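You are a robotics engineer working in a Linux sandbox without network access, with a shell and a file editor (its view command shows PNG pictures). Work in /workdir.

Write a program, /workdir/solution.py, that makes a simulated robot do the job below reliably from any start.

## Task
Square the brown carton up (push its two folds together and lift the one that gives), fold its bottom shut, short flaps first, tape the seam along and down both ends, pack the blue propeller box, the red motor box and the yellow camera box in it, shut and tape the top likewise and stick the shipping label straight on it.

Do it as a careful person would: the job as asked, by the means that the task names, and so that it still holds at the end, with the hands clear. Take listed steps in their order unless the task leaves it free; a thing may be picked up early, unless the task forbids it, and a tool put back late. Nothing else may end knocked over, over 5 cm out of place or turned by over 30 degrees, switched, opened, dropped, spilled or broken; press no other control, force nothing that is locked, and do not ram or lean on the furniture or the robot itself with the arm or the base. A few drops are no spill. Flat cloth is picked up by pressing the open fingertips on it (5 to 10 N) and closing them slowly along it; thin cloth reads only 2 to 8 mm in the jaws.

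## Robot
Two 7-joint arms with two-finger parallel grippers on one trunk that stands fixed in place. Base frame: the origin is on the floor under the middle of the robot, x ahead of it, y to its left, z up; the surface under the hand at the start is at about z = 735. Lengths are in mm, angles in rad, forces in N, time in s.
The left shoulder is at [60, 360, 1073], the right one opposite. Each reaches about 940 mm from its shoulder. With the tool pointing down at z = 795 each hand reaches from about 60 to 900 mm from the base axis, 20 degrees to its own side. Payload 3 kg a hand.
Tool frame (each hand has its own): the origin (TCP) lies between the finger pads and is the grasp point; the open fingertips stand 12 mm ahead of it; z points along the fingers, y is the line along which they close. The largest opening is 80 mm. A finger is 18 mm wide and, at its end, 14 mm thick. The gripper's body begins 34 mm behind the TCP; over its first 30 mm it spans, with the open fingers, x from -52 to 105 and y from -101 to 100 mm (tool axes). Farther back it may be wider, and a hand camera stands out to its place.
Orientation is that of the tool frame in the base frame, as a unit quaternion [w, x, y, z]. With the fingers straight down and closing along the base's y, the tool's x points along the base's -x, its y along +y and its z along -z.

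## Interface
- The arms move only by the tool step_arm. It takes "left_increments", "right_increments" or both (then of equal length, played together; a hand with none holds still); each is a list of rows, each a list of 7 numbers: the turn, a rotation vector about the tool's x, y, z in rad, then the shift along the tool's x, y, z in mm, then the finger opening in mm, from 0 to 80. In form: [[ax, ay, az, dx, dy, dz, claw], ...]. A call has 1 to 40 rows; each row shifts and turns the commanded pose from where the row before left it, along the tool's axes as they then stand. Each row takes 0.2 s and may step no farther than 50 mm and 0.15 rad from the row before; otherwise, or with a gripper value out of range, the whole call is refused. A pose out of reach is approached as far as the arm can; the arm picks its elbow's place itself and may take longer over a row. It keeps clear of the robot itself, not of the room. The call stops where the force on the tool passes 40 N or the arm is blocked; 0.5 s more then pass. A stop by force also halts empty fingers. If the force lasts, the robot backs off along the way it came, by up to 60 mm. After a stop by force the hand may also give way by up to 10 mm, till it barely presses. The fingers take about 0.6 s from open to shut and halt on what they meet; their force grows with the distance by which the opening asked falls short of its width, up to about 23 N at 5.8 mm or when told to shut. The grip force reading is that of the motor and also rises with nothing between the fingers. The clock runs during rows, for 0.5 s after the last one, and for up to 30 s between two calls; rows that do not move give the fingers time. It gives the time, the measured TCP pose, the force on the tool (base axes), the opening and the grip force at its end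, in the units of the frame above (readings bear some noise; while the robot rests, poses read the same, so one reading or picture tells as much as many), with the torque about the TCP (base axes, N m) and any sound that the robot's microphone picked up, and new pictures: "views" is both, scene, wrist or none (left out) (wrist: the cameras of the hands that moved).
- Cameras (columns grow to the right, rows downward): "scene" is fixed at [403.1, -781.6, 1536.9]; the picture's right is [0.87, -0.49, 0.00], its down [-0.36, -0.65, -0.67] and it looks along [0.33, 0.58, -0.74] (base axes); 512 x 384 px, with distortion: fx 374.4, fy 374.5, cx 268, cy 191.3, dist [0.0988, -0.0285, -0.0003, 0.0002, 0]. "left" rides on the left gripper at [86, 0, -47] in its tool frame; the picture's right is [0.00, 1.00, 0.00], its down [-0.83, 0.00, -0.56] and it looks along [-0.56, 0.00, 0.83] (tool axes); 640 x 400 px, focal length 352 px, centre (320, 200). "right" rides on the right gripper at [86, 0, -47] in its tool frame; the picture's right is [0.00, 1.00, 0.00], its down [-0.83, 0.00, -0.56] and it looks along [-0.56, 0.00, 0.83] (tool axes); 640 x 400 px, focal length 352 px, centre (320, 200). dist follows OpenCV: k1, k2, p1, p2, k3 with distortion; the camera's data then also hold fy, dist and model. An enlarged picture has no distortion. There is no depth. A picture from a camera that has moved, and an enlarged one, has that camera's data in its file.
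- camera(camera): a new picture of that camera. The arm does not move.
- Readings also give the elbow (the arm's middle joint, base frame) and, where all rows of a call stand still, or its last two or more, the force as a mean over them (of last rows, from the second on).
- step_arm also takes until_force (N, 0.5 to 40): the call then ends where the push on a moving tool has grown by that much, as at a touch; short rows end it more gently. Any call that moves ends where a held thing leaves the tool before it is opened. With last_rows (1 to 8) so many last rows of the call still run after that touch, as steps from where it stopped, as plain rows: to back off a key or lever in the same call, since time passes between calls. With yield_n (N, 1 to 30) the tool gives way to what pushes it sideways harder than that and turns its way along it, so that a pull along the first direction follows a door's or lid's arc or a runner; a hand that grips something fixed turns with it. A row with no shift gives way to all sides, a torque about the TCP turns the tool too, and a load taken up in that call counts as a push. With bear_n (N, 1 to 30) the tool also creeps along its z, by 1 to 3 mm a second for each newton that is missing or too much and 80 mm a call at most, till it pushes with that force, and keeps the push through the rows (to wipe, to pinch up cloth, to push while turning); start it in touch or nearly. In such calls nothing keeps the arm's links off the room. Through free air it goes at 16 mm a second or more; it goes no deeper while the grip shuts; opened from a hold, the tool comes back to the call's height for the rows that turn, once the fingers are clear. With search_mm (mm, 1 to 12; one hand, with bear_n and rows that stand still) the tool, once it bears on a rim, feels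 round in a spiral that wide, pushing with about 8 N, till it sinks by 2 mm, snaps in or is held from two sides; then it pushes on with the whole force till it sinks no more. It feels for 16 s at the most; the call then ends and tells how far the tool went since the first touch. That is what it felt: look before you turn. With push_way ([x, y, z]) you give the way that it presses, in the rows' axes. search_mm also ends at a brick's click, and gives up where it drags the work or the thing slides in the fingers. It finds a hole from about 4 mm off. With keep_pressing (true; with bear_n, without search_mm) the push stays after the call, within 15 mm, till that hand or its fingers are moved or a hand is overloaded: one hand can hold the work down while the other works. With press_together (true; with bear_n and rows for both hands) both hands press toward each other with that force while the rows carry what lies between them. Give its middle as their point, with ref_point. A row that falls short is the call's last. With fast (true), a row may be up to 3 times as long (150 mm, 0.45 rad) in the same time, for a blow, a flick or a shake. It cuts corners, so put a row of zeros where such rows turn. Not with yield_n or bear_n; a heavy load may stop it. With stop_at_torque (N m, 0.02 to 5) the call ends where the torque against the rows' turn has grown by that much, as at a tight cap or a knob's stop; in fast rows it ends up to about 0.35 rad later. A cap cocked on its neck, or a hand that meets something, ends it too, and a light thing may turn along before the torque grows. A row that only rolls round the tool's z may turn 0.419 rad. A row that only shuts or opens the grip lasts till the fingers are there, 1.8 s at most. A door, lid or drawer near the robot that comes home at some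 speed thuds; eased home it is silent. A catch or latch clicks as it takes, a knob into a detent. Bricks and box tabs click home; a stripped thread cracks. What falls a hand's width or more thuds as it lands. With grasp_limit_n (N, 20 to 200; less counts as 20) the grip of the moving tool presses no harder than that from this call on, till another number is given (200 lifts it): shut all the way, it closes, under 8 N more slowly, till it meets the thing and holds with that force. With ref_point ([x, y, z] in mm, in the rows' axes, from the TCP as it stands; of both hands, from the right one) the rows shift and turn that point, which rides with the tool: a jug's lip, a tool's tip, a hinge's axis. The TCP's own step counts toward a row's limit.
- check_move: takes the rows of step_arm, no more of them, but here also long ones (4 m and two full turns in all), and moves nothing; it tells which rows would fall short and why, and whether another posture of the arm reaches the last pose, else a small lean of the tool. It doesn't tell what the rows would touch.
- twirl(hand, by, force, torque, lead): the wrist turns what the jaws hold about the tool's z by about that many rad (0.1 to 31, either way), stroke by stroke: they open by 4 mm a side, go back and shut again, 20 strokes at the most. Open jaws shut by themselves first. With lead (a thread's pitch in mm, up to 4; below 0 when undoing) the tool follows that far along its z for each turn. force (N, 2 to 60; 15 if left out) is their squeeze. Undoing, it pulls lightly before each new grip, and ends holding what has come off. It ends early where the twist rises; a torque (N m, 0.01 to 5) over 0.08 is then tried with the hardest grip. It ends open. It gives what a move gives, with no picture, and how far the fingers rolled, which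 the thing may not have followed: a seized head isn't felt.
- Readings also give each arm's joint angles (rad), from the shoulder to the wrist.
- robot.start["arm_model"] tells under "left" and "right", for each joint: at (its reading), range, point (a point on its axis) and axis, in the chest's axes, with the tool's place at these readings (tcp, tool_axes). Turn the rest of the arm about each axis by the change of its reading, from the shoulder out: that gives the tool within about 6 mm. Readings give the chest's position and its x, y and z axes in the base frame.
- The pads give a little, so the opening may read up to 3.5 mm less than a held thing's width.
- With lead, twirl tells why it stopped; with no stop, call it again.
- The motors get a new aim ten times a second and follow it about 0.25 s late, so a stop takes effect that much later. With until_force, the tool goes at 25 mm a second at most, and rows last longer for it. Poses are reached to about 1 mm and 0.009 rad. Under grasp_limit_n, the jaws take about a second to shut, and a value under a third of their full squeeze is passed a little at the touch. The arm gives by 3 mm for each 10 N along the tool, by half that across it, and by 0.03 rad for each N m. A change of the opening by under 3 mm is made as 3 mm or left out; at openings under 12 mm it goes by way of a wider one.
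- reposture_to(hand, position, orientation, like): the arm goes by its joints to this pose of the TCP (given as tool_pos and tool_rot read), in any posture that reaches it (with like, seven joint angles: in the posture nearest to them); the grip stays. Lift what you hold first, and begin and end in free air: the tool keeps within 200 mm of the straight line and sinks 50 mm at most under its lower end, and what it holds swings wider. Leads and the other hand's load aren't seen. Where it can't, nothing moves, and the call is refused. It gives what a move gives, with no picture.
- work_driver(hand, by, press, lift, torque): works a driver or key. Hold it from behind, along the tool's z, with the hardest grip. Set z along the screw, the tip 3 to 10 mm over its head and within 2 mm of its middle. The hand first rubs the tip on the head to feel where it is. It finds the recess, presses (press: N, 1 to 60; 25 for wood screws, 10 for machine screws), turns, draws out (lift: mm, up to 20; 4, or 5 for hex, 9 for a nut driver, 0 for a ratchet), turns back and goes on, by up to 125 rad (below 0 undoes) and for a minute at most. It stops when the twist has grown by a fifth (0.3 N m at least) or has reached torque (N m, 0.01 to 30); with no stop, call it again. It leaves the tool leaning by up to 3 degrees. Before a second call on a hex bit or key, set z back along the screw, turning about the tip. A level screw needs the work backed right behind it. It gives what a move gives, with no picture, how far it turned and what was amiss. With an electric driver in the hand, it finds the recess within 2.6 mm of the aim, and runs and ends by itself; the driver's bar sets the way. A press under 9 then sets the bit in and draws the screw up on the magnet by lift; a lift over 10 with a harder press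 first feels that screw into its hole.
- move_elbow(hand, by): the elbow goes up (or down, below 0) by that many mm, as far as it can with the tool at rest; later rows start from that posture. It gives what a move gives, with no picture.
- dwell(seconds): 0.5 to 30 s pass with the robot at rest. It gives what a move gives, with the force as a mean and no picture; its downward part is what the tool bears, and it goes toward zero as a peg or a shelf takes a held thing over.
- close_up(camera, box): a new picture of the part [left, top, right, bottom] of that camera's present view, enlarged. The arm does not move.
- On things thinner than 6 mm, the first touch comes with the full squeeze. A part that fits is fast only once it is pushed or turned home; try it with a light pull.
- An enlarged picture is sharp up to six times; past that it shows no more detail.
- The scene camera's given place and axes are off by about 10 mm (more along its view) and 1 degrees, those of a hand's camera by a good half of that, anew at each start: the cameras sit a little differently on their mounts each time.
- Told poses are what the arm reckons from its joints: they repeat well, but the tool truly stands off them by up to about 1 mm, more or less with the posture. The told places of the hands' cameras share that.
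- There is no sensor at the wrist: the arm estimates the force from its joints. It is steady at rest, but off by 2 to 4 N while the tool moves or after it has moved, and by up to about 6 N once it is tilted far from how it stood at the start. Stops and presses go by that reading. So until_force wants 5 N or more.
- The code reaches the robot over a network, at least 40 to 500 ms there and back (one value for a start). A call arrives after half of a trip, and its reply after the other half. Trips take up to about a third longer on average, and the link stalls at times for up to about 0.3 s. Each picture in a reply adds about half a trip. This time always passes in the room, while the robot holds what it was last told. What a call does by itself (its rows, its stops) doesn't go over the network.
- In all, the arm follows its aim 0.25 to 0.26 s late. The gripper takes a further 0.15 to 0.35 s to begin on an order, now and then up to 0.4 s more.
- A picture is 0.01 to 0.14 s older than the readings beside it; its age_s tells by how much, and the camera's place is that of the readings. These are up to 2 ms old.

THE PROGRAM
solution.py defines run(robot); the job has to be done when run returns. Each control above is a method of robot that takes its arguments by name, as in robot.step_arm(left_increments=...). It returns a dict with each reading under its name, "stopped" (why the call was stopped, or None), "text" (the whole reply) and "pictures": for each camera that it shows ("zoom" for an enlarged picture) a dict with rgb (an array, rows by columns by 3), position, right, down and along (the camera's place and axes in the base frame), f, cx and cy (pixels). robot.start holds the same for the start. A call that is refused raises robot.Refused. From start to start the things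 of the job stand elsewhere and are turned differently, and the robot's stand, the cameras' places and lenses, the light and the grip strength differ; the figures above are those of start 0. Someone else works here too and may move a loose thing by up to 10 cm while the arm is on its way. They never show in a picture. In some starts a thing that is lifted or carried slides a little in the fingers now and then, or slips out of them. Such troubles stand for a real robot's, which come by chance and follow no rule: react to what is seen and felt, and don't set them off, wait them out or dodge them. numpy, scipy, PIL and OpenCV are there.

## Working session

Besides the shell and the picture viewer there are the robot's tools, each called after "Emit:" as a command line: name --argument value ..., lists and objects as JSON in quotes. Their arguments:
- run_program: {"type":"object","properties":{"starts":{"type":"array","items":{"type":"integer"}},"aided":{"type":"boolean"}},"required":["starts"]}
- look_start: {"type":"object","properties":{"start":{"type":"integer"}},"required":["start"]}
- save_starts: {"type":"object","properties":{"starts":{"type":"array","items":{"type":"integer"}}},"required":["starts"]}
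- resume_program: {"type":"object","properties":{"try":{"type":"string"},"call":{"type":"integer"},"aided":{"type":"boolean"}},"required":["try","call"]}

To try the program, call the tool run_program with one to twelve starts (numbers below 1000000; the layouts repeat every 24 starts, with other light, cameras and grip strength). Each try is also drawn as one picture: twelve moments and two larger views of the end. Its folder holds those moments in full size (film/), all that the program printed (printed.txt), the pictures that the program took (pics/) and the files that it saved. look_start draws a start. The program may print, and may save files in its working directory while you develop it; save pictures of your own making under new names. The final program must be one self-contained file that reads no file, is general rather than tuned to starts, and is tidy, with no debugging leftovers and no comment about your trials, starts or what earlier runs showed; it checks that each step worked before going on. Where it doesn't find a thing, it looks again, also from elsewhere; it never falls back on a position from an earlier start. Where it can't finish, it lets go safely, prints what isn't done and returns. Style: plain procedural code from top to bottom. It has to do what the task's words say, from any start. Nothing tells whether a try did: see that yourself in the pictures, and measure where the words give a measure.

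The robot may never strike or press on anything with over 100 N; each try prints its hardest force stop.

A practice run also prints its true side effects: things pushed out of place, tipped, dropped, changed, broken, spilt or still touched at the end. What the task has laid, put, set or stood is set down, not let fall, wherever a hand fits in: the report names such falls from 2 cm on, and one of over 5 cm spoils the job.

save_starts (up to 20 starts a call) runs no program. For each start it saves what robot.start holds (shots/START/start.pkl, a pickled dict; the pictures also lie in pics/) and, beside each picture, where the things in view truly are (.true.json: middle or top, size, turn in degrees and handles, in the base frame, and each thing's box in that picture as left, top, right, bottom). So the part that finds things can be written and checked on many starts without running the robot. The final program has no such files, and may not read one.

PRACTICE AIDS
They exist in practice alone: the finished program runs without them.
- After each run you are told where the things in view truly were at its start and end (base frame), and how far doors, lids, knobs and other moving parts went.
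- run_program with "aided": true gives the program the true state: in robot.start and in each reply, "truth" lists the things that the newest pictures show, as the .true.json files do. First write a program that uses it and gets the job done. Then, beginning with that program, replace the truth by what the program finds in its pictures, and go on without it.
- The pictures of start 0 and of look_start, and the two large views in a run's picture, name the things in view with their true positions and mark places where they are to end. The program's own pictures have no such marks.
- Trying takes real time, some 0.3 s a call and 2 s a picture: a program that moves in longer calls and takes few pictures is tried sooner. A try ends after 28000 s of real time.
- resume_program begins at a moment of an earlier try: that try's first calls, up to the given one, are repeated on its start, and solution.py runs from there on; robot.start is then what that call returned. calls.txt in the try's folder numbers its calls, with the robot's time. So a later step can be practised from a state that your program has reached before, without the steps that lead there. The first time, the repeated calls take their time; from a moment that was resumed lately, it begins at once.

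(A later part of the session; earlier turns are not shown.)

```bash
cd /workdir; cat src/1core.py src/2see.py
```

```text
"""Erect a carton, pack three boxes in it, tape it shut and label it.

Lengths are in mm and angles in degrees. A pose is (position, rotation matrix), and a waypoint
is a pose with an optional finger opening. A place on the table is (x, y, yaw).
"""
from contextlib import suppress
from types import SimpleNamespace

import cv2
import numpy as np
from scipy.optimize import least_squares
from scipy.spatial.transform import Rotation

X, Y, Z = np.eye(3)
HANDS = ('left', 'right')
SHOULDER = {'left': np.array([60., 360., 1073.]), 'right': np.array([60., -360., 1073.])}
TABLE = 735.
SAFE = 1090.            # a fingertip at this height clears everything on the table

S = SimpleNamespace()   # the robot, its last readings and what is known of the scene


class Trouble(Exception):
    """A step did not work."""


class OutOfReach(Trouble):
    """An arm could not follow its path."""


class Blocked(Trouble):
    """A move ran into something."""


class Slipped(Trouble):
    """What a hand held has left it."""


# ---------------------------------------------------------------- geometry

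def vec(*values):
    return np.array(values, float)


def unit(v):
    return np.asarray(v, float) / np.linalg.norm(v)


def sin(angle):
    return np.sin(np.radians(angle))


def cos(angle):
    return np.cos(np.radians(angle))


def wrap(angle, period=360):
    return (angle + period / 2) % period - period / 2


def bearing(v):
    return np.degrees(np.arctan2(v[1], v[0]))


def rot(axis, angle):
    return Rotation.from_rotvec(unit(axis) * np.radians(angle)).as_matrix()


def frame(z, x):
    """The tool's orientation with its fingers along z and its camera side toward x."""
    z = unit(z)
    x = unit(x - z * (x @ z))
    return np.column_stack([x, np.cross(z, x), z])


DOWN = frame(-Z, -X)


def pointing(azimuth, pitch, roll=0):
    """The hand points toward the azimuth and down by the pitch; unrolled, its camera is on top."""
    return rot(Z, azimuth) @ rot(Y, pitch) @ rot(X, roll) @ frame(X, Z)


def axes(place, z=TABLE):
    """The origin, forward axis and left axis of a place."""
    return vec(place[0], place[1], z), rot(Z, place[2]) @ X, rot(Z, place[2]) @ Y


def shifted(waypoint, by):
    return (waypoint[0] + by, *waypoint[1:])


def back_off(waypoint, distance):
    return shifted(waypoint, -waypoint[1][:, 2] * distance)


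def touching(point, normal, R):
    """The waypoint at which the shut fingertips just touch a surface, their middle over this point."""
    return point + normal * (np.abs(normal @ R) @ vec(9, 14, 0)) - R[:, 2] * 12, R, 0


# ---------------------------------------------------------------- motion

def pose(hand):
    w, x, y, z = S.now[hand + '_tool_rot']
    return vec(*S.now[hand + '_tool_pos']), Rotation.from_quat([x, y, z, w]).as_matrix()


def force(hand):
    return vec(*S.now[hand + '_contact_force'])


def width(hand):
    return S.now[hand + '_grip_width']


def heard(sound):
    return sound in S.sounds


def move(step=45, turn=8, **options):
    """Take the hands named in the options through their waypoints, side by side."""
    paths = {hand: options.pop(hand) for hand in HANDS if hand in options}
    rows = {hand: [] for hand in paths}
    for i in range(max(map(len, paths.values()))):
        goals = {hand: path[min(i, len(path) - 1)] for hand, path in paths.items()}
        turns = {hand: Rotation.from_matrix(S.aim[hand][1].T @ goals[hand][1]).as_rotvec() for hand in paths}
        count = int(np.ceil(max(max(np.linalg.norm(goals[hand][0] - S.aim[hand][0]) / step,
                                    np.degrees(np.linalg.norm(turns[hand])) / turn, 1) for hand in paths)))
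        for hand, goal in goals.items():
            p, R = S.aim[hand]
            if len(goal) > 2:
                S.claw[hand] = goal[2]
            for k in range(count):
                now = R @ Rotation.from_rotvec(turns[hand] * k / count).as_matrix()
                row = [*turns[hand] / count, *now.T @ (goal[0] - p) / count, S.claw[hand]]
                rows[hand].append([float(v) for v in row])
            S.aim[hand] = goal[:2]
    S.sounds = ''
    for i in range(0, max(map(len, rows.values())), 40):
        S.now = S.robot.step_arm(**{hand + '_increments': r[i:i + 40] for hand, r in rows.items()}, **options)
        S.sounds += ' '.join(line for line in S.now['text'].split('\n') if line.startswith('heard'))
        if S.now['stopped'] or 'short' in S.now['text']:
            for hand in paths:
                S.aim[hand] = pose(hand)
            if 'left the tool' in S.now['text']:
                raise Slipped('a thing slipped out of the fingers')
            if 'until_force' in options and S.now['stopped']:
                return True
            if S.now['stopped']:
                raise Blocked('a hand ran into something')
            raise OutOfReach('a pose is out of reach')
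    return False


def go(hand, *waypoints, **options):
    return move(**{hand: waypoints}, **options)


def grip(hand, opening, **options):
    """Set the fingers, give them time, and tell how wide they stand."""
    go(hand, *[(*S.aim[hand], opening)] * 3, **options)
    return width(hand)


def lean_and_spin(R):
    """Split an orientation into a lean from straight down and a spin about the vertical."""
    axis = np.cross(-Z, R[:, 2])
    lean = axis / max(np.linalg.norm(axis), 1e-9) * np.arccos(np.clip(-R[2, 2], -1, 1))
    return lean, bearing(Rotation.from_rotvec(-lean).as_matrix() @ R @ DOWN.T @ X)


def swing(hand, start, goal):
    """Waypoints from one pose to another that turn the wrist the way its last joint allows."""
    side = 1 if hand == 'left' else -1
    ends = []
    for p, R in (start[:2], goal[:2]):
        lean, spin = lean_and_spin(R)
        middle = bearing(p - 207 * R[:, 2] - SHOULDER[hand]) - 45 * side
        ends.append(vec(*p, *lean, middle + wrap(spin - middle)))
    change = ends[1] - ends[0]
    count = int(max(abs(change[6]) / 24, np.linalg.norm(change[3:6]) / .4)) + 1
    steps = [ends[0] + change * k / count for k in range(1, count + 1)]
    return [(s[:3], Rotation.from_rotvec(s[3:6]).as_matrix() @ rot(Z, s[6]) @ DOWN, *goal[2:]) for s in steps]


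def route(hand, goal, over):
    """Waypoints up to the height 'over', across and down to the goal."""
    p, R = S.aim[hand]
    up, across = (vec(*p[:2], max(p[2], over)), R), (vec(*goal[0][:2], max(goal[0][2], over)), *goal[1:])
    return [up, *swing(hand, up, across), goal]


# Joint angles near which the left arm has room for each way of holding the hand.
POSTURES = {'down': [.4, .4, 0, 1.9, 0, 1, .6], 'level': [.9, .8, 0, 2.1, -2.3, 1.4, -.2],
            'edgewise': [.1, .1, .1, 2.3, -1.8, .4, .4], 'across': [.6, .7, -.1, 1.7, 1.4, .9, 1],
            'across, rolled': [.9, .5, -.3, 1.9, 1.9, .7, -2.1]}
REST = {'left': (vec(420, 300, SAFE), DOWN, 80), 'right': (vec(520, -520, SAFE), DOWN, 80)}


def reposture(goal, like, hand='left'):
    """Rise to the goal's height and take an arm there by its joints; if it finds no way, try from and to poses near by."""
    p, R = S.aim[hand]
    start = vec(*p[:2], max(p[2], goal[0][2]))
    x, y, z, w = Rotation.from_matrix(goal[1]).as_quat()
    for share, aside in ((0, (0, 0, 0)), (0, (35, 0, 25)), (.5, (35, 0, 25)), (1, (0, 0, 60)), (1, (70, 0, 90))):
        with suppress(OutOfReach, S.robot.Refused):
            go(hand, (start + (goal[0] + aside - start) * share, R, *goal[2:]))
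            S.now = S.robot.reposture_to(hand=hand, position=[float(v) for v in goal[0] + aside],
                                         orientation=[float(v) for v in (w, x, y, z)], like=[float(v) for v in like])
            S.aim[hand] = pose(hand)
            if S.now['stopped']:
                raise Blocked('a hand ran into something')
            return go(hand, goal) if any(aside) else None
    go(hand, *swing(hand, S.aim[hand], goal))


def unwound(hand):
    """The joint angles that undo a shoulder which has turned the long way round, or None if it has not."""
    q = S.now[hand + '_joint angles']
    if q[1] < 0 and abs(q[0]) > 1.7:
        return [q[0] - np.pi * np.sign(q[0]), -q[1], q[2] - np.pi * np.sign(q[2]), *q[3:]]


def travel(over=SAFE, **goals):
    """Bring hands through free air to their goals."""
    routes = {hand: route(hand, goal, over) for hand, goal in goals.items()}
    longest = max(map(len, routes.values()))
    try:
        move(**{hand: r[:-1] + r[-2:-1] * (longest - len(r)) + r[-1:] for hand, r in routes.items()})
    except OutOfReach:
        if not any(map(unwound, goals)):
            raise
    for hand, goal in goals.items():
        like = unwound(hand)
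        if like:
            go(hand, *route(hand, REST[hand][:2], over))
            reposture(shifted(routes[hand][-2], Z * 45), like, hand)
        if np.linalg.norm(pose(hand)[0] - goal[0]) > 1.6:
            S.aim[hand] = pose(hand)
            go(hand, goal)


def rest(*hands):
    travel(**{hand: REST[hand] for hand in hands})


def begin(robot):
    S.robot, S.now, S.sounds, S.gun_home, S.erect = robot, robot.start, '', None, False
    S.aim = {hand: pose(hand) for hand in HANDS}
    S.claw = {hand: 80 for hand in HANDS}
    S.mount = {hand: np.zeros(6) for hand in HANDS}


# ---------------------------------------------------------------- pictures

def photograph(hand):
    picture = S.robot.camera(camera=hand)['pictures'][hand]
    return dict(picture, hand=hand, opening=width(hand))


def camera(picture, mount=None):
    """The place and axes of the camera, corrected for how it sits on its mount."""
    mount = S.mount[picture['hand']] if mount is None else mount
    R = np.column_stack([picture['right'], picture['down'], picture['along']])
    return picture['position'] + R @ mount[:3], R @ Rotation.from_rotvec(np.radians(mount[3:])).as_matrix()


def project(picture, points):
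    """Pixel columns and rows of points in the base frame."""
    p, R = camera(picture)
    q = (points - p) @ R
    return q[..., :2] / np.maximum(q[..., 2:], 1e-3) * picture['f'] + vec(picture['cx'] - .5, picture['cy'] - .5)


def on_plane(picture, pixels, z, mount=None):
    """The points at height z that these pixels show."""
    p, R = camera(picture, mount)
    flat = (pixels - vec(picture['cx'] - .5, picture['cy'] - .5)) / picture['f']
    rays = np.concatenate([flat, np.ones_like(flat[..., :1])], -1) @ R.T
    return p + rays * ((z - p[2]) / rays[..., 2:])


def sample(image, pixels):
    """Values of an image between its pixels."""
    flat = pixels.reshape(-1, 2).astype(np.float32)
    padded = np.concatenate([flat, np.zeros((-len(flat) % 1000, 2), np.float32)]).reshape(-1, 1000, 2)
    values = cv2.remap(image, padded, None, cv2.INTER_LINEAR, borderMode=cv2.BORDER_REPLICATE)
    return values.reshape(-1, *image.shape[2:])[:len(flat)].reshape(*pixels.shape[:-1], *image.shape[2:])


def in_view(picture, pixels):
    """Which pixels lie in the picture and are not covered by the camera's own fingers."""
    u, v = pixels[..., 0], pixels[..., 1]
    rows, columns = picture['rgb'].shape[:2]
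    aside = np.abs(u - picture['cx']) - 3.6 * picture['opening'] / 2
    finger = (v > 280) & (aside > -25) & (aside < 90 + (v - 280))
    return (u > 2) & (v > 2) & (u < columns - 3) & (v < rows - 3) & ~finger


def grid(xs, ys, z):
    return np.stack(np.broadcast_arrays(xs[:, None], ys[None, :], z), -1)


def fingertip_marks(pictures):
    """For each open fingertip, the row of its top edge and the column of its inner side; they are dark in every view."""
    light = np.log(np.max([cv2.GaussianBlur(p['rgb'].astype(np.float32).max(2), (0, 0), .8) for p in pictures], 0) + 20)
    marks, middle = [], light.shape[1] // 2
    for side in (-1, 1):
        half = light[240:, middle:] if side > 0 else light[240:, middle - 1::-1]
        dark = (half < (np.percentile(half, 4) + np.median(half[:, :80])) / 2).astype(np.uint8)
        _, patches, stats, _ = cv2.connectedComponentsWithStats(cv2.morphologyEx(dark, cv2.MORPH_OPEN, np.ones((9, 9))))
        pad = patches == 1 + np.argmax(stats[1:, cv2.CC_STAT_AREA])
        top = np.argmax(pad.sum(1) > 15)
        inner = np.argmax(pad[top:top + 45].sum(0) > 5)
        fall = np.maximum(-np.diff(half[top - 4:top + 5, inner + 16:inner + 36].mean(1)), 1e-6) ** 2
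        marks += [240 + top + np.average(np.arange(-3., 5), weights=fall), middle - .5 + side * inner]
    return vec(*marks)


# Those marks in the camera's axes.
FINGERTIPS = np.array([(-46, 32.5, 92), (-40, 38, 99.2), (46, 32.5, 92), (40, 38, 99.2)])


def table_matches(pictures):
    """For pairs of pictures, the pixels at which both show the same spots of the table's grain.

    With each spot goes a matrix that weighs an error by how well the grain pins it down in that direction.
    """
    size, half, search = 1.25, 14, 14
    floor = grid(np.arange(S.edge, S.edge + 430, size), np.arange(-880, S.end, size), TABLE)
    local = (floor - axes(S.carton)[0]) @ rot(Z, S.carton[2]) + Y * 85
    bare = (np.abs(local[..., 0]) > 150) | (np.abs(local[..., 1]) > 215)
    maps = []
    for picture in pictures:
        pixels = project(picture, floor)
        grey = np.log(sample(cv2.GaussianBlur(picture['rgb'].astype(np.float32).mean(2), (0, 0), .7), pixels) + 20)
        seen = cv2.erode((in_view(picture, pixels) & bare).astype(np.uint8), np.ones((2 * half + 1,) * 2), borderValue=0)
        inside = cv2.erode(in_view(picture, pixels).astype(np.uint8), np.ones((2 * (half + search) + 1,) * 2), borderValue=0)
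        maps.append((cv2.GaussianBlur(grey, (0, 0), .8) - cv2.GaussianBlur(grey, (0, 0), 4), seen, inside))
    pairs = []
    for i, j in zip(*np.triu_indices(len(pictures), 1)):
        (a, seen, _), (b, _, inside) = maps[i], maps[j]
        corners = cv2.goodFeaturesToTrack(np.clip(a, -.03, .03), 250, .002, 12, mask=seen & inside, blockSize=15)
        spots, weights = [], []
        for c, r in [] if corners is None else corners[:, 0].astype(int):
            reach = half + search
            match = cv2.matchTemplate(b[r - reach:r + reach + 1, c - reach:c + reach + 1],
                                      a[r - half:r + half + 1, c - half:c + half + 1], cv2.TM_CCOEFF_NORMED)
            m, n = np.unravel_index(match.argmax(), match.shape)
            if match.max() > .6 and 0 < min(m, n) and max(m, n) < 2 * search:
                top = match[m - 1:m + 2, n - 1:n + 2].astype(float)
                skew = np.diff(np.diff(top[::2, ::2], axis=0))[0, 0] / 4
                curve = -np.array([[np.diff(top[:, 1], 2)[0], skew], [skew, np.diff(top[1], 2)[0]]])
                sharpness, ways = np.linalg.eigh(curve)
                if sharpness[0] > 0:
                    peak = np.linalg.solve(curve, vec(top[2, 1] - top[0, 1], top[1, 2] - top[1, 0]) / 2)
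                    spots.append([floor[r, c], floor[r, c] + size * vec(*vec(m, n) - search + peak, 0)])
                    weights.append(np.sqrt(sharpness / sharpness[1])[:, None] * ways.T)
        if spots:
            ends = [(pictures[k], project(pictures[k], np.array(spots)[:, end])) for end, k in enumerate((i, j))]
            pairs.append((ends, np.array(weights)))
    return pairs


def calibrate(views):
    """Find how the cameras sit on their mounts, from their own fingertips and from the table's grain."""
    pairs = table_matches(views['left'] + views['right'])
    marks = {hand: fingertip_marks(views[hand]) for hand in HANDS}

    def misfit(mounts):
        mount = dict(zip(HANDS, mounts.reshape(2, 6)))
        gaps = []
        for ends, weights in pairs:
            first, second = (on_plane(p, pixels, TABLE, mount[p['hand']])[:, :2] for p, pixels in ends)
            gaps.append(np.einsum('nij,nj->ni', weights, first - second))
        for hand, m in mount.items():
            p, q = views[hand][0], (FINGERTIPS - m[:3]) @ Rotation.from_rotvec(np.radians(m[3:])).as_matrix()
            pixels = q[:, :2] / q[:, 2:] * p['f'] + vec(p['cx'] - .5, p['cy'] - .5)
            off = pixels[(0, 1, 2, 3), (1, 0, 1, 0)] - marks[hand]
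            gaps += [np.outer([off[0] + off[2], 2 * off[1], 2 * off[3], 3 * (off[0] - off[2])], (.06, 0))]
        return np.concatenate(gaps)

    mounts = np.zeros(12)
    for scale in (8, 5, 3, 2, 1.5, 1, 1, .7, .7):
        weights = 1 / (1 + np.sum(misfit(mounts) ** 2, 1, keepdims=True) / scale ** 2)
        weights[-8:] *= 40
        mounts = least_squares(lambda m: np.append(misfit(m) * weights, m * np.tile([.2] * 3 + [2] * 3, 2)),
                               mounts, max_nfev=3).x
    S.mount = dict(zip(HANDS, mounts.reshape(2, 6)))
```

```bash
cd /workdir; cat src/3find.py
```

```text
# ---------------------------------------------------------------- finding things

def shades(picture):
    return np.log(picture['rgb'].astype(np.float32) + 20)


def colour_mask(picture, colour):
    red, green, blue = cv2.split(cv2.GaussianBlur(shades(picture), (0, 0), 1))
    mask = {'blue': (blue - red > .2) & (blue - green > .08),
            'red': (red - green > .4) & (red - green > 2.2 * (green - blue)),
            'yellow': (green - blue > .5) & (green - blue > 2.6 * (red - green)),
            'white': (red - blue < .16) & (blue > np.percentile(red, 90) - .3)}[colour]
    return mask.astype(np.uint8)


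def blobs(picture, mask, z):
    """Outlines of a mask's patches, largest first, with their middles and areas at height z."""
    mask = cv2.morphologyEx(mask, cv2.MORPH_CLOSE, np.ones((5, 5)))
    found = []
    for contour in cv2.findContours(mask, cv2.RETR_EXTERNAL, cv2.CHAIN_APPROX_SIMPLE)[0]:
        hull = cv2.convexHull(contour)[:, 0]
        if cv2.contourArea(contour) > 60:
            points = on_plane(picture, hull.astype(float), z)[:, :2].astype(np.float32)
            found.append((hull, vec(*cv2.minAreaRect(points)[0]), cv2.contourArea(points)))
    return sorted(found, key=lambda blob: -blob[2])


def filled(picture, hulls):
    image = np.zeros(picture['rgb'].shape[:2], np.float32)
    for hull in hulls:
        cv2.fillConvexPoly(image, hull, 1)
    return image


def overlap(picture, patch, place, *parts):
    """How well a patch of the picture agrees with the outline of a model's parts at a place, from 0 to 1."""
    corners = [project(picture, placed(place[None], np.array([edge[0] for edge in part]))[0]) for part in parts]
    model = filled(picture, [cv2.convexHull(c.round().astype(np.int32)) for c in corners])
    seen = in_view(picture, np.dstack(np.indices(patch.shape)[::-1]))
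    return (model * patch)[seen].sum() / (np.maximum(model, patch)[seen].sum() + 1)


def loop(points):
    return [(vec(*a), vec(*b)) for a, b in zip(points, [*points[1:], points[0]])]


def rectangle(x0, x1, y0, y1, z):
    return loop([(x0, y0, z), (x1, y0, z), (x1, y1, z), (x0, y1, z)])


def cuboid(x0, x1, y0, y1, z0, z1):
    """The edges of a block; each names the outward normals of the faces that it bounds."""
    edges = rectangle(x0, x1, y0, y1, z1)
    normals = [-Y, X, Y, -X]
    for k, (a, b) in enumerate(rectangle(x0, x1, y0, y1, z0)):
        edges += [(a, b, normals[k]), (a, a + Z * (z1 - z0), normals[k], normals[k - 1])]
    return edges


def placed(places, points):
    """Points of a model at each of the places."""
    c, s = cos(places[:, 2:]), sin(places[:, 2:])
    x, y, z = points.T
    return np.stack(np.broadcast_arrays(places[:, :1] + c * x - s * y, places[:, 1:2] + s * x + c * y, z), -1)


def fit(picture, image, edges, guess, span, turn, contrast=.2, unseen=0):
    """The place near the guess where a model's edges best match an image's, and the share that match.

    An edge out of view is rated 'unseen', on a scale from 0 for no match to 1 for a perfect one.
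    """
    starts = np.array([edge[0] for edge in edges])
    ends = np.array([edge[1] for edge in edges])
    lengths = np.linalg.norm(ends - starts, axis=1)
    counts = np.ceil(lengths * 110 / lengths.sum()).astype(int)
    which = np.repeat(np.arange(len(edges)), counts)
    along = np.concatenate([(np.arange(n) + .5) / n for n in counts])[:, None]
    points = starts[which] * (1 - along) + ends[which] * along
    ahead = points + (ends - starts)[which] / lengths[which, None]
    faces = np.array([[*edge[2:], Z, Z][:2] if len(edge) != 3 else [edge[2]] * 2 for edge in edges])[which]
    eye = camera(picture)[0]
    pixel = np.linalg.norm(placed(vec(*guess)[None], points)[0].mean(0) - eye) / picture['f']
    radius = np.linalg.norm(points[:, :2], axis=1).max()

    def rate(places, slopes):
        world = placed(places, points)
        pixels = project(picture, world)
        run = project(picture, placed(places, ahead)) - pixels
        run /= np.linalg.norm(run, axis=-1, keepdims=True) + 1e-9
        gx, gy = (sample(slope, pixels).reshape(*pixels.shape[:2], -1) for slope in slopes)
        across = np.sqrt(np.mean((gy * run[..., :1] - gx * run[..., 1:]) ** 2, -1))
        lengthwise = np.sqrt(np.mean((gx * run[..., :1] + gy * run[..., 1:]) ** 2, -1))
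        normals = [placed(places * Z, faces[:, k]) for k in (0, 1)]
        facing = np.maximum(*[((eye - world) * n).sum(-1) for n in normals]) > 0
        match = across / (across + contrast) - .6 * lengthwise / (lengthwise + contrast)
        match = np.where(in_view(picture, pixels), match, unseen) * facing
        return match.sum(1) / facing.sum(1), (match > .25).sum(1) / facing.sum(1)

    def lattice(reach, step):
        return np.arange(-np.ceil(reach / step), np.ceil(reach / step) + 1) * step

    step = max(span / 14, 2 * pixel)
    offsets = np.meshgrid(lattice(span, step), lattice(span, step), lattice(turn, np.degrees(1.5 * step / radius)))
    best = (guess + np.stack(offsets, -1).reshape(-1, 3))[:, None]
    around = np.stack(np.meshgrid(*[[0, -1, 1]] * 3), -1).reshape(-1, 3) * vec(1, 1, np.degrees(1 / radius))
    while step > pixel / 8:
        blur = max(.6 * step / pixel, 1)
        smooth = cv2.GaussianBlur(image, (0, 0), blur)
        slopes = [cv2.Sobel(smooth, -1, *order) * blur * .31 for order in ((1, 0), (0, 1))]
        if best.shape[1] == 1:
            scores = np.concatenate([rate(part, slopes)[0] for part in np.array_split(best[:, 0], len(best) // 2000 + 1)])
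            best = best[np.argsort(-scores)[:40], 0]
        step /= 2
        for _ in range(2):
            tries = best[:, None] + around * step
            scores = rate(tries.reshape(-1, 3), slopes)[0].reshape(len(best), -1)
            best = tries[np.arange(len(best)), scores.argmax(1)]
        best = best[np.argsort(-scores.max(1))[:max(len(best) // 2, 3)]]
    return best[0], rate(best[:1], slopes)[1][0]


def table_rim(picture, points):
    """How far the light falls across each of the rows of points, in the median."""
    pixels = project(picture, points)
    light = np.where(in_view(picture, pixels), sample(shades(picture)[..., 0], pixels), np.nan)
    return np.median(np.nan_to_num(light[:-8] - light[8:]), axis=1)


def find_table(from_above, from_front):
    """The x of the table's front edge and the y of its left end."""
    xs, ys = np.arange(from_above['position'][0], 350, -1.), np.arange(200, 600.)
    edge = xs[4 + table_rim(from_above, grid(xs, np.arange(-50, 280, 5.), TABLE)).argmax()]
    fall = table_rim(from_front, grid(np.arange(edge + 20, edge + 230, 5.), ys, TABLE).swapaxes(0, 1))
    return edge, ys[4 + np.argmax(fall > .7 * fall.max())]


BOXES = {'blue': (140, 40, 30), 'red': (85, 45, 35), 'yellow': (60, 45, 35)}


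def find_box(picture, colour):
    """The place of a box on the table and its length, width and height as it lies."""
    a, b, c = BOXES[colour]
    for hull, middle, area in blobs(picture, colour_mask(picture, colour), TABLE + c / 2):
        whole = in_view(picture, hull).all()
        if middle[0] > S.edge - 20 and -330 < middle[1] < S.end + 10 and .6 * b * (c if whole else a) < area < 4 * a * b:
            patch, results = filled(picture, [hull]), []
            image, span = np.dstack([shades(picture), patch]), 14 if whole else 14 + a / 4
            for size in ((a, b, c), (a, c, b), (b, c, a)):
                edges = cuboid(-size[0] / 2, size[0] / 2, -size[1] / 2, size[1] / 2, TABLE, TABLE + size[2])
                place = fit(picture, image, edges, vec(*middle, 0), span, 90, unseen=.3)[0]
                results.append((overlap(picture, patch, place, edges), place, size))
                if results[0][0] > .88:
                    break
            agreement, place, size = max(results, key=lambda result: result[0] + .06 * (result[2][2] == c))
            S.q = [round(float(r[0]), 2) for r in results]
            if agreement > .75:
                return place, size


HANDLE = cuboid(-152.5, -26, -27, -8, 749.5, 778.5)
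HUB = loop([(34 + 36 * cos(a), 10.5 + 36 * sin(a), 790) for a in range(0, 360, 20)])


def find_gun(picture):
    """The place of the tape gun, from its red handle and hub."""
    parts = [blob for blob in blobs(picture, colour_mask(picture, 'red'), 780) if blob[1][1] < -170 and blob[2] > 1200][:2]
    if len(parts) == 2:
        lengths = [max(cv2.minAreaRect(on_plane(picture, p[0] * 1., 780)[:, :2].astype(np.float32))[1]) for p in parts]
        hub, handle = (parts[k][1] for k in np.argsort(lengths))
        yaw = bearing(hub - handle) - 12
        guess = vec(*hub - rot(Z, yaw)[:2, :2] @ vec(34, 10.5), yaw)
        place, share = fit(picture, filled(picture, [part[0] for part in parts]), HANDLE + HUB, guess, 20, 12)
        S.q = share
        if share > .45:
            return place


def confirm_gun(picture):
    """Whether a picture from close by shows the tape gun where it was seen before."""
    parts = [blob[0] for blob in blobs(picture, colour_mask(picture, 'red'), 780) if blob[2] > 300]
    patch = filled(picture, parts)
    place = fit(picture, patch, HANDLE + HUB, S.gun, 10, 4, unseen=.3)[0]
    S.q = overlap(picture, patch, place, HANDLE, HUB)
    return S.q > .7 and np.linalg.norm(place[:2] - S.gun[:2]) < 9


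LABEL = rectangle(-57, 57, -38, 38, 810)


def find_label(picture):
    """The place of the label on its feeder; its forward axis points from the free end to the feeder."""
    for hull, middle, area in blobs(picture, colour_mask(picture, 'white'), 810):
        if S.edge + 80 < middle[0] < S.edge + 520 and -250 < middle[1] < S.end and 4000 < area < 13000:
            place, share = fit(picture, shades(picture), LABEL, vec(*middle, 0), 25, 60, contrast=.4)
            S.q = share
            if share > .6:
                return place


# The flat carton, about the middle of its lower long wall: bottom flaps toward -x, left fold at +y.
FLAT = (loop([(-133, 117, 742.5), (133, 117, 742.5), (133, -48, 748.5), (137, -48, 749), (137, -287, 749),
              (-137, -287, 749), (-137, -48, 749), (-133, -48, 748.5)])
        + [(vec(s * 51, -48, 747), vec(s * 133, -48, 747)) for s in (-1, 1)])
# The squared carton on its side, in the same axes.
ROOF = rectangle(-136, 136, -120, 120, 911)
BOTTOM, TOP = 924, 840      # the height of the shut face when the bottom is up and when the top is up


def racked(edges, top):
    """The short flaps lock the carton 2.3 degrees short of square; turning it over mirrors the slant."""
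    slant = .04 if top == BOTTOM else -.04
    return [(*(end + X * end[1] * slant for end in edge[:2]), *edge[2:]) for edge in edges]


def shut_edges(top):
    walls = cuboid(-123, 123, -88, 88, TABLE, top - 4)[4:]
    return racked(rectangle(-120, 120, -87.5, 87.5, top) + walls + [(vec(-118, 0, top), vec(118, 0, top))], top)


def standing_edges(top, spread, short_flaps_up=False):
    """The carton on end with its upper long flaps open, spread outward by an angle."""
    hinge, out, up = top - 1, 86.5 + 86 * sin(spread), top - 1 + 86 * cos(spread)
    edges = cuboid(-123, 123, -88, 88, TABLE, hinge - 2)[4:]
    for s in (-1, 1):
        edges += loop([(-118, s * 86.5, hinge), (-118, s * out, up), (118, s * out, up), (118, s * 86.5, hinge)])[:3]
        if short_flaps_up:
            edges += loop([(s * 121.5, y, top + z) for y, z in ((-83, -1), (-83, 81), (83, 81), (83, -1))])[:3]
        else:
            edges += [(vec(s * 122, -85, hinge - 2), vec(s * 122, 85, hinge - 2))]
    return racked(edges, top)


SPREAD = 49     # how far the long top flaps lean outward during packing
OPEN = standing_edges(TOP, SPREAD, True)


def find_carton(picture, edges, guess, span=40, turn=12, least=.45):
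    place, share = fit(picture, shades(picture), edges, guess, span, turn)
    S.q = share
    if share > least:
        return place


def find_rack(picture, roof):
    """How many mm the lying carton's roof stands to the left of its floor, from the slant of its mouth."""
    middle, ahead, left = axes(roof, 910)
    light, racks = shades(picture).mean(2), np.arange(-40, 40, .5)
    down, across = np.linspace(.08, .92, 60)[:, None, None], np.arange(113, 131, .5)[:, None]

    def sharpness(rack, side):
        points = middle - ahead * 133 + left * side * across - (Z * 173 + left * rack) * down
        return np.sum(np.diff(sample(light, project(picture, points)).mean(0)) ** 2)

    return racks[np.argmax([sharpness(rack, -1) * sharpness(rack, 1) for rack in racks])]


def viewpoint(target, distance, spin=0, lean=0):
    """The pose from which a hand's camera sees the target a little above the middle of its picture."""
    R = rot(Z, spin) @ rot(Y, -lean) @ DOWN
    return target - R @ (vec(86, 0, -47) + distance * vec(-.49, 0, .87)), R, 80


def around(target, distance, spins=(0, -35, 35), lean=0):
    """Viewpoints on a target from several sides, and then from higher up."""
    return [viewpoint(target, distance * far, spin, lean) for far in (1, 1.3) for spin in spins]


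def seek(hand, what, finder, views, here=False):
    """Look for a thing from one viewpoint after another, if so asked beginning where the hand is."""
    for view in [None] * here + views:
        if view is not None:
            try:
                travel(over=min(SAFE, max(view[0][2], S.clear)), **{hand: view})
            except OutOfReach:
                pass
        found = finder(photograph(hand))
        if found is not None:
            return found
    raise Trouble(what + ' was not found')
```

```bash
cd /workdir; cat src/4boxes.py src/5carton.py
```

```text
# ---------------------------------------------------------------- survey

def survey():
    """Calibrate the cameras, find everything and choose where to work."""
    views = [((vec(400, 150, 1190), rot(Y, -8) @ DOWN), (vec(400, -430, 1190), rot(Y, -8) @ DOWN)),
             ((vec(620, 260, 1080), rot(Z, -90) @ DOWN), (vec(620, -440, 1080), rot(Z, 90) @ DOWN)),
             ((vec(620, 100, 1000), rot(Z, 45) @ DOWN), (vec(620, -340, 1000), rot(Z, -45) @ DOWN))]
    pictures = {hand: [] for hand in HANDS}
    for left, right in views:
        travel(over=0, left=left, right=right)
        for hand in HANDS:
            pictures[hand].append(photograph(hand))
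    S.clear = 900

    def first(hand, what, finder, y):
        for picture in pictures[hand]:
            found = finder(picture)
            if found is not None:
                return found
        return seek(hand, what, finder, around(vec(S.edge + 220, y, TABLE), 420))

    S.edge, S.end = find_table(pictures['left'][1], pictures['left'][0])
    guess = vec(S.edge + 190, -170, 0)
    S.carton = find_carton(pictures['right'][0], FLAT, guess, 150, 40, least=-1)
    calibrate(pictures)
    S.carton = first('right', 'the carton', lambda p: find_carton(p, FLAT, guess, 150, 40), -250)
    calibrate(pictures)     # the second round finds more of the grain
    S.edge, S.end = find_table(pictures['left'][1], pictures['left'][0])
    S.boxes = {colour: first('left', f'the {colour} box', lambda p: find_box(p, colour), 120) for colour in BOXES}
    S.label = first('left', 'the label', find_label, 120)
    S.gun = first('right', 'the tape gun', find_gun, -560)
    roll = placed(S.gun[None], vec(35, 10, 0)[None])[0, 0]
    S.lying = vec(S.edge + 85, max(-135, roll[1] + 378), 0)
    S.standing = taping_place()
    S.upright = vec(min(S.standing[0] - 6, max(S.edge + 85, 630)), -120, -24)
    S.parking = max(S.lying[1] + 215, S.standing[1] + 225)


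# ---------------------------------------------------------------- handling the boxes

# How each box is held for packing: the hand's lean, and how far from the box's middle it grips.
HOLDS = {'blue': (14, 11), 'red': (10, -22), 'yellow': (22, 10)}


def hand_points(opening):
    """Points on the outside of the fingers, the gripper's body and its camera, in tool axes."""
    half = opening / 2
    points = [(x, s * y, z) for x in (-10, 10) for s in (-1, 1) for y, z in ((half, 12), (half + 14, 12), (half + 26, -8))]
    points += [(x, y, z) for x in (-19, 19) for y in np.linspace(-102, 102, 9) for z in (-34, -100)]
    points += [(x, y, z) for x in (-52, 80, 115) for y in (-17, 17) for z in (-45, -85)]
    return np.array(points + [(50 * cos(a), 50 * sin(a), z) for a in range(0, 360, 45) for z in (-112, -160, -200)])


def gap(points, solids):
    """The least distance from points to solids, each a place, half a length, half a width and a top."""
    least = np.inf
    for place, length, breadth, top in solids:
        local = (points - vec(*place[:2], top)) @ rot(Z, place[2])
        outside = np.stack([np.abs(local[..., 0]) - length, np.abs(local[..., 1]) - breadth, local[..., 2]], -1)
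        least = np.minimum(least, (np.linalg.norm(np.maximum(outside, 0), axis=-1) + np.minimum(outside.max(-1), 0)).min(-1))
    return least


def feeder():
    return vec(*placed(S.label[None], vec(14, 0, 0)[None])[0, 0, :2], S.label[2]), 73, 60, 812


def obstacles(but, packing):
    """What stands around a box: the feeder, the other boxes and, at packing time, the open carton."""
    solids = [feeder()] + [(place, size[0] / 2, size[1] / 2, TABLE + size[2])
                           for colour, (place, size) in S.boxes.items() if colour != but]
    if S.erect or packing:
        carton = S.carton if S.erect else S.upright
        solids += [(carton, 125, 158, 900), (carton, 125, 88, 925)]
    return solids


def reach(hand, p, R):
    """How far the wrist is from the shoulder, measured level."""
    return np.linalg.norm((p - 207 * R[:, 2] - SHOULDER[hand])[:2])


def comfort(p, R, opening, solids):
    """How well the left hand fits among solids and reaches a pose; None if it does not."""
    room, far = gap(p + hand_points(opening) @ R.T, solids), reach('left', p, R)
    twist = wrap(lean_and_spin(R)[1] - bearing(p - SHOULDER['left']) + 45)
    if room > 4 and far < 775 and abs(twist) < 135:
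        return min(room, 14) - abs(twist) / 20 - max(far - 740, 0) / 3


def best_grasp(colour, place, size, packing):
    """The roomiest way for the left hand to take a box, or None: a waypoint, and the tilt and offset of the hold."""
    ways = [HOLDS[colour]] if packing else [(tilt, share * (size[0] / 2 - 18))
                                            for tilt in (0, 10, -10, 20, -20) for share in (0, -.7, .7)]
    solids, opening, options = obstacles(colour, packing), min(size[1] + 20, 80), []
    for yaw in (place[2], place[2] + 180):
        for tilt, offset in ways:
            for roll in (0, -6, 6, -12, 12):
                R = rot(Z, yaw) @ rot(X, roll) @ rot(Y, tilt) @ DOWN
                p = vec(*place[:2], TABLE + size[2] - 3) + rot(Z, yaw) @ X * offset
                score = comfort(p, R, opening, solids)
                if score is not None:
                    cost = abs(roll) + (abs(tilt) + abs(offset)) / 4 * (not packing)
                    options.append((score - cost, (p, R, opening), (tilt, offset)))
    return max(options, key=lambda option: option[0])[1:] if options else None


def held_at(place, z, hold):
    """The pose that brings the held box level to a place, its top at height z."""
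    tilt, offset = hold
    return vec(*place[:2], z - 3) + rot(Z, place[2]) @ X * offset, rot(Z, place[2]) @ rot(Y, tilt) @ DOWN


def look_for_box(colour, here=False):
    """Look where the box was last, and then over the rest of the table."""
    last = vec(*S.boxes[colour][0][:2], TABLE)
    views = [viewpoint(last, 330), viewpoint(last, 430, -35), viewpoint(last, 430, 35)]
    views += [viewpoint(vec(S.edge + 130, y, TABLE), 460, spin) for y, spin in ((220, 0), (60, -90), (-80, -45))]
    S.boxes[colour] = seek('left', f'the {colour} box', lambda p: find_box(p, colour), views, here)


def take_box(colour, packing):
    """Pick a box up with the left hand and tell how it is held; None if there is no way to take it so."""
    for attempt in range(6):
        place, size = S.boxes[colour]
        grasp = best_grasp(colour, place, size, packing)
        if grasp is None:
            return None
        travel(over=S.clear, left=shifted(grasp[0], Z * 50))
        look_for_box(colour, here=True)
        if np.linalg.norm(S.boxes[colour][0][:2] - place[:2]) > 15:
            continue
        grasp = best_grasp(colour, *S.boxes[colour], packing)
        if grasp is None:
            return None
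        above = shifted(grasp[0], Z * 40)
        near = np.linalg.norm(above[0] - S.aim['left'][0]) < 25 and np.trace(above[1].T @ S.aim['left'][1]) > 2.95
        travel(over=0 if near else S.clear, left=above)
        if not go('left', grasp[0], step=12, until_force=12) and holds(grip('left', 0), colour):
            go('left', shifted(S.aim['left'], Z * 30), step=15)
            if holds(width('left'), colour):
                return grasp[1]
        let_go(colour)
    raise Trouble(f'the {colour} box could not be picked up')


def holds(opening, colour):
    return abs(opening + 1 - S.boxes[colour][1][1]) < 5


def let_go(colour):
    grip('left', min(S.boxes[colour][1][1] + 14, 80))
    go('left', shifted(S.aim['left'], Z * 30), step=12)
    go('left', shifted(S.aim['left'], Z * 60))


def set_down(colour, spot, hold):
    """Stand the held box on the table and see where it has come to lie."""
    size = S.boxes[colour][1]
    goal = held_at(spot, TABLE + size[2], hold)
    travel(over=S.clear if S.erect else 865, left=shifted(goal, Z * 40))
    go('left', shifted(goal, Z * .5), step=8, until_force=12)
    S.boxes[colour] = (spot, size)
    let_go(colour)
    look_for_box(colour, here=True)


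def find_fallen(colour):
    """Find a box again that has slipped out of the fingers."""
    S.boxes[colour] = (vec(*pose('left')[0][:2], 0), S.boxes[colour][1])
    grip('left', 80)
    look_for_box(colour)


def outline(place, size):
    points = grid(np.linspace(-.5, .5, 7) * size[0], np.linspace(-.5, .5, 3) * size[1], TABLE)
    return placed(place[None], points.reshape(-1, 3))[0]


def clear_of_the_work(place, size):
    return outline(place, size)[:, 1].min() > S.parking


def out_of_the_way(colour, place, size):
    return (S.erect or clear_of_the_work(place, size)) and best_grasp(colour, place, size, True) is not None


def parking_spot(colour, hold):
    """A free place for the held box; if there is a choice, one from where it can be taken for packing."""
    place, size = S.boxes[colour]
    solids, spots = obstacles(colour, False), []
    for x in np.arange(S.edge + 35, S.edge + 300, 15):
        for y in np.arange(S.parking + 25, S.end - 30, 15):
            for yaw in (0, -90, 90, 180):
                spot = vec(x, y, yaw)
                points = outline(spot, size)
                room = min(gap(points, solids) - 30, points[:, 0].min() - S.edge - 12, S.end - 12 - points[:, 1].max())
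                free = room > -20 and points[:, 0].min() > S.edge + 8 and points[:, 1].max() < S.end - 8
                score = comfort(*held_at(spot, TABLE + size[2], hold), size[1] + 14, solids) if free else None
                if score is not None and clear_of_the_work(spot, size):
                    distance = np.linalg.norm(vec(x, y) - place[:2])
                    spots.append((min(room, 20) + min(room, 0) + score / 2 + min(y, 260) / 8 - distance / 40, spot))
    spots = [spot for _, spot in sorted(spots, key=lambda s: -s[0])] + [place]
    return next((spot for spot in spots if out_of_the_way(colour, spot, size)), spots[0])


def nudge(colour):
    """Press the shut fingertips on a box that the hand cannot get round, and draw it to where it can."""
    look_for_box(colour)
    (place, size), solids, options = S.boxes[colour], obstacles(colour, False), []
    top = vec(*place[:2], TABLE + size[2])
    outward = np.cross(Z, unit((top - SHOULDER['left']) * (1, 1, 0)))
    for way in [rot(Z, angle) @ X * length for angle in range(0, 360, 30) for length in (40, 70, 100)]:
        path = np.vstack([outline(place + way * share, size) for share in (.3, .6, 1)])
        if (gap(path, solids) > 3 and path[:, 0].min() > S.edge + 10 and path[:, 1].max() < S.end - 10
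                and best_grasp(colour, place + way * .7, size, False)):
            for R in [rot(outward, -lean) @ rot(Z, spin) @ DOWN for spin in range(-180, 180, 15) for lean in (0, 12)]:
                p = touching(top - unit(way) * 6, Z, R)[0] - Z * 5
                scores = [comfort(p + way * share, R, 0, solids) for share in (0, .5, 1)]
                if None not in scores:
                    options.append((min(scores) + min(gap(path, solids), 15) - np.linalg.norm(way) / 10, (p, R, 0), way))
    if not options:
        raise Trouble(f'the {colour} box is out of reach')
    _, pressing, way = max(options, key=lambda option: option[0])
    travel(over=S.clear, left=shifted(pressing, Z * 25))
    go('left', pressing, shifted(pressing, way), shifted(pressing, way + Z * 25), step=7)
    look_for_box(colour)


def put_aside(colour):
    """Move a box to where it is clear of the work and easy to take."""
    for attempt in range(7):
        if out_of_the_way(colour, *S.boxes[colour]):
            return
        try:
            hold = take_box(colour, False)
            if hold is None:
                nudge(colour)
                continue
            set_down(colour, parking_spot(colour, hold), hold)
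            if clear_of_the_work(*S.boxes[colour]):
                return
        except Slipped:
            find_fallen(colour)
    raise Trouble(f'the {colour} box could not be put aside')


def clear_the_table():
    """Put the boxes aside, from the left on; one that is hemmed in waits for its neighbours to go."""
    rest('right')
    done = []
    while waiting := [c for c, box in S.boxes.items() if c not in done and not out_of_the_way(c, *box)]:
        done.append(max(waiting, key=lambda c: (best_grasp(c, *S.boxes[c], False) is not None, S.boxes[c][0][1])))
        put_aside(done[-1])

# ---------------------------------------------------------------- squaring the carton

def look_at_flat(guess):
    middle = placed(guess[None], vec(0, -85, TABLE)[None])[0, 0]

    def finder(picture):
        place = find_carton(picture, FLAT, guess, 45, 20, least=.6)
        return find_carton(picture, FLAT, guess, 130, 35) if place is None else place

    S.carton = seek('right', 'the carton', finder, around(middle, 430))


def drag(goal, spot, spin=0):
    """Press the right hand's open fingertips on a spot of the carton and slide it toward a place."""
    def pressing(place, lift=0):
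        return placed(place[None], spot[None])[0, 0] + Z * lift, rot(Z, place[2] + spin) @ DOWN, 80

    way = goal - S.carton
    way[:2] += unit(way[:2]) * 6
    travel(over=spot[2] + 66, right=pressing(S.carton, 21))
    go('right', pressing(S.carton), step=6)
    go('right', pressing(S.carton + way * vec(.35, .5, .15)), pressing(S.carton + way), step=12, turn=3)
    go('right', pressing(S.carton + way, 36), step=18)


def drag_carton():
    """Slide the flat carton to the front of the table, where both hands reach it."""
    travel(over=S.clear, left=REST['left'])
    look_at_flat(S.carton)
    for attempt in range(6):
        way = S.lying - S.carton
        if np.linalg.norm(way[:2]) < 14 and abs(way[2]) < 4:
            return
        drag(S.lying, vec(0, -105, 754))
        look_at_flat(S.lying)
    raise Trouble('the flat carton could not be brought into reach')


def square_up(harder):
    """Push the two folds together and swing the one that gives up; False if the carton did not open."""
    fold, _, left = axes(S.carton)
    fold, Rc, low = fold + left * 120, rot(Z, S.carton[2]), 16

    def stop(angle, squeeze):
        aside = max(9, 52 - 52 * cos(angle) / sin(angle)) - squeeze
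        return fold + left * aside + Z * (low + 1.5 * (angle > 20)), Rc @ frame(-Z, Y), 50

    def catch(angle, squeeze):
        R = Rc @ rot(X, 6) @ DOWN
        corner = fold + left * (squeeze - 240 - 170 * cos(angle)) + Z * (170 * sin(angle) + 7.7 * cos(angle) + 2)
        return corner - Z * 80 * sin(6) - R @ vec(0, -40, 12), R, 80

    def through(*stages, step=6, **options):
        """Each stage is an angle of the walls and how far each hand presses in."""
        return move(left=[stop(*stage) for stage in stages], right=[catch(*stage) for stage in stages], step=step, **options)

    def gives():
        """Push with about 29 N and lift the right fold; the hands come closer if the carton opens."""
        with suppress(Blocked):
            through((2, 11))
            push, flat = (force('left') - force('right')) @ left / 2, (pose('left')[0] - pose('right')[0]) @ left
            if push > 10:
                full = min(1 + 10 * (29 + 1.5 * harder) / push, 19)
                through((2, full - 2), (2, full), (4, full), (6, full - 1))
                through((9, 10), (14, 6), (20, 5))
                return (pose('left')[0] - pose('right')[0]) @ left < flat - 5.5
        return False

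    travel(over=S.clear, left=shifted(stop(2, -12), Z * 20), right=shifted(catch(2, -12), Z * 20))
    if through((2, -12), step=5, until_force=12):
        return False
    low += TABLE + 14.5 - .6 * harder - pose('left')[0][2]      # the fold gives only when it is pushed very low down
    if not gives():
        through((2, 3), (2, -12))
        return False
    for attempt in range(3):
        with suppress(Blocked):
            ahead = [angle for angle in (30, 45, 53, 60, 70, 80) if catch(angle, 5)[0][2] > pose('right')[0][2]]
            through(*[(angle, 5 - 2 * attempt) for angle in ahead], (90, 5))
            go('left', shifted(S.aim['left'], left * 25), shifted(S.aim['left'], left * 60 + Z * 150))
            S.carton = vec(*(fold - left * 125)[:2], S.carton[2])
            return True
    raise Trouble('the carton jammed half open')


def step_onto_roof():
    """Walk the right hand's fingertips from the carton's edge onto its roof; one of them always stays pressed on."""
    left = axes(S.carton)[2]

    def stepping(foot, side, tilt, opening):
        R = rot(Z, S.carton[2]) @ rot(X, tilt) @ DOWN
        return foot - R @ vec(0, side * (opening / 2 + 7), 12), R, opening

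    foot = S.aim['right'][0] + S.aim['right'][1] @ vec(0, 47, 12) - Z * 2
    openings = range(80, 15, -8)
    go('right', stepping(foot, 1, -7, 80), *[stepping(foot, 1, -7, o) for o in [*openings, 16, 16]], turn=3)
    foot = foot - left * 30
    go('right', stepping(foot, -1, 7, 16), *[stepping(foot, -1, 7, o) for o in [*openings[::-1], 80, 80]],
       stepping(foot - Z * 6, -1, 0, 80), turn=3)


def true_up():
    """Look into the lying carton and slide its roof until the walls stand plumb."""
    middle, ahead, _ = axes(S.carton, 820)

    def finder(picture):
        roof = find_carton(picture, ROOF, S.carton, 35, 10)
        return None if roof is None else (roof, find_rack(picture, roof))

    travel(over=S.clear, left=viewpoint(middle - ahead * 110 + Y * 190, 330, -20, 15))
    for attempt in range(3):
        roof, rack = seek('left', 'the squared carton', finder, around(middle - ahead * 90, 330, (-20, -35), 15), attempt > 0)
        left = axes(roof)[2]
        S.carton = roof - left * rack
        if abs(rack + 2) < 1.6:
            return
        go('right', shifted(S.aim['right'], -left * (rack + 2)), step=4)
    if abs(rack + 2) > 3:
        raise Trouble('the carton would not stand square')


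def crease_bottom_short_flaps():
    """Fold the short flaps into the lying carton, so far that they spring back to a right angle."""
    middle, ahead, left = axes(S.carton, 795)
    level = pointing(S.carton[2], 0)

    def pushing(side, angle):
        """The hand slants round the far flap's tip at first, and toward the end wall at last."""
        slant = np.interp(angle, (-15, 60, 90, 165), (-15 * (side < 0), 0, 0, 20 * side))
        arm = np.interp(angle, (0, 60, 110, 170), (70, 56, 47, 42))
        normal = left * side * cos(angle) - ahead * sin(angle)
        point = middle - ahead * (47 + arm * cos(angle)) + left * side * (118 - arm * sin(angle))
        return touching(point + 2 * normal, normal, rot(Z, slant) @ level)

    def outside(y):
        return middle - ahead * 160 + left * y, level

    near = vec(max(S.edge - 100, 390), S.carton[1] + 250, 940)
    travel(over=960, left=(near, rot(Z, -45) @ DOWN, 0))
    reposture((near, level), POSTURES['level'])
    go('left', outside(170))
    for side in (1, -1):
        start = pushing(side, -17)
        go('left', back_off(start, 34), start, step=25)
        if go('left', *[pushing(side, angle) for angle in np.linspace(0, 182, 16)], step=8, turn=4, until_force=24):
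            raise Trouble('a short flap jammed')
        eased = shifted(pushing(side, 165), -ahead * 10)
        go('left', eased, shifted(eased, -ahead * 60), outside(side * 60), step=15)
        go('right', shifted(S.aim['right'], left * 5 if side > 0 else Z * 40 - left * 10), step=8)


def stand_bottom_up():
    """Pinch the upper long flap and swing the carton on end."""
    S.clear = 1000
    S.carton = seek('right', 'the squared carton', lambda p: find_carton(p, ROOF, S.carton),
                    around(vec(*S.carton[:2], 910), 330, (90, 60, 0)))
    rest('right')
    middle, ahead, _ = axes(S.carton, 821.5)
    pinch, R = middle - ahead * 109 + Z * 87, pointing(S.carton[2], 0, -90)

    def carrying(share, lift):
        tip = 90 * min(share, 1)
        spin = (S.standing[2] + 90 - S.carton[2]) * share / 2
        Q = rot(Z, spin + S.carton[2]) @ rot(Y, tip) @ rot(Z, -S.carton[2])
        spot = S.carton[:2] + (S.standing[:2] - S.carton[:2]) * share / 2
        return vec(*spot, TABLE + 137 * sin(tip) + 87 * cos(tip) + lift) + Q @ (pinch - middle), Q @ R

    go('left', (pinch - ahead * 75, R, 50))
    go('left', (pinch, R), step=15)
    if not 1 < grip('left', 0) < 7:
        raise Trouble('the long flap was missed')
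    go('left', *[carrying(share, 20) for share in np.linspace(0, 2, 13)], step=25)
    go('left', carrying(2, 0), step=5)
    grip('left', 30)
    go('left', shifted(S.aim['left'], Z * 60))
    S.carton, S.clear, S.erect = S.standing.copy(), SAFE, True


def look_at_carton(z, *models, here=False):
    """Find the standing carton with the right hand's camera; it looks like one of the models."""
    def finder(picture):
        place, share = max((fit(picture, shades(picture), edges, S.carton, 110, 25) for edges in models), key=lambda f: f[1])
        S.q = share
        return place if share > .45 else None

    S.carton = seek('right', 'the carton', finder, around(vec(*S.carton[:2], z), 400, S.carton[2] + vec(90, 60, 0), 15), here)
```

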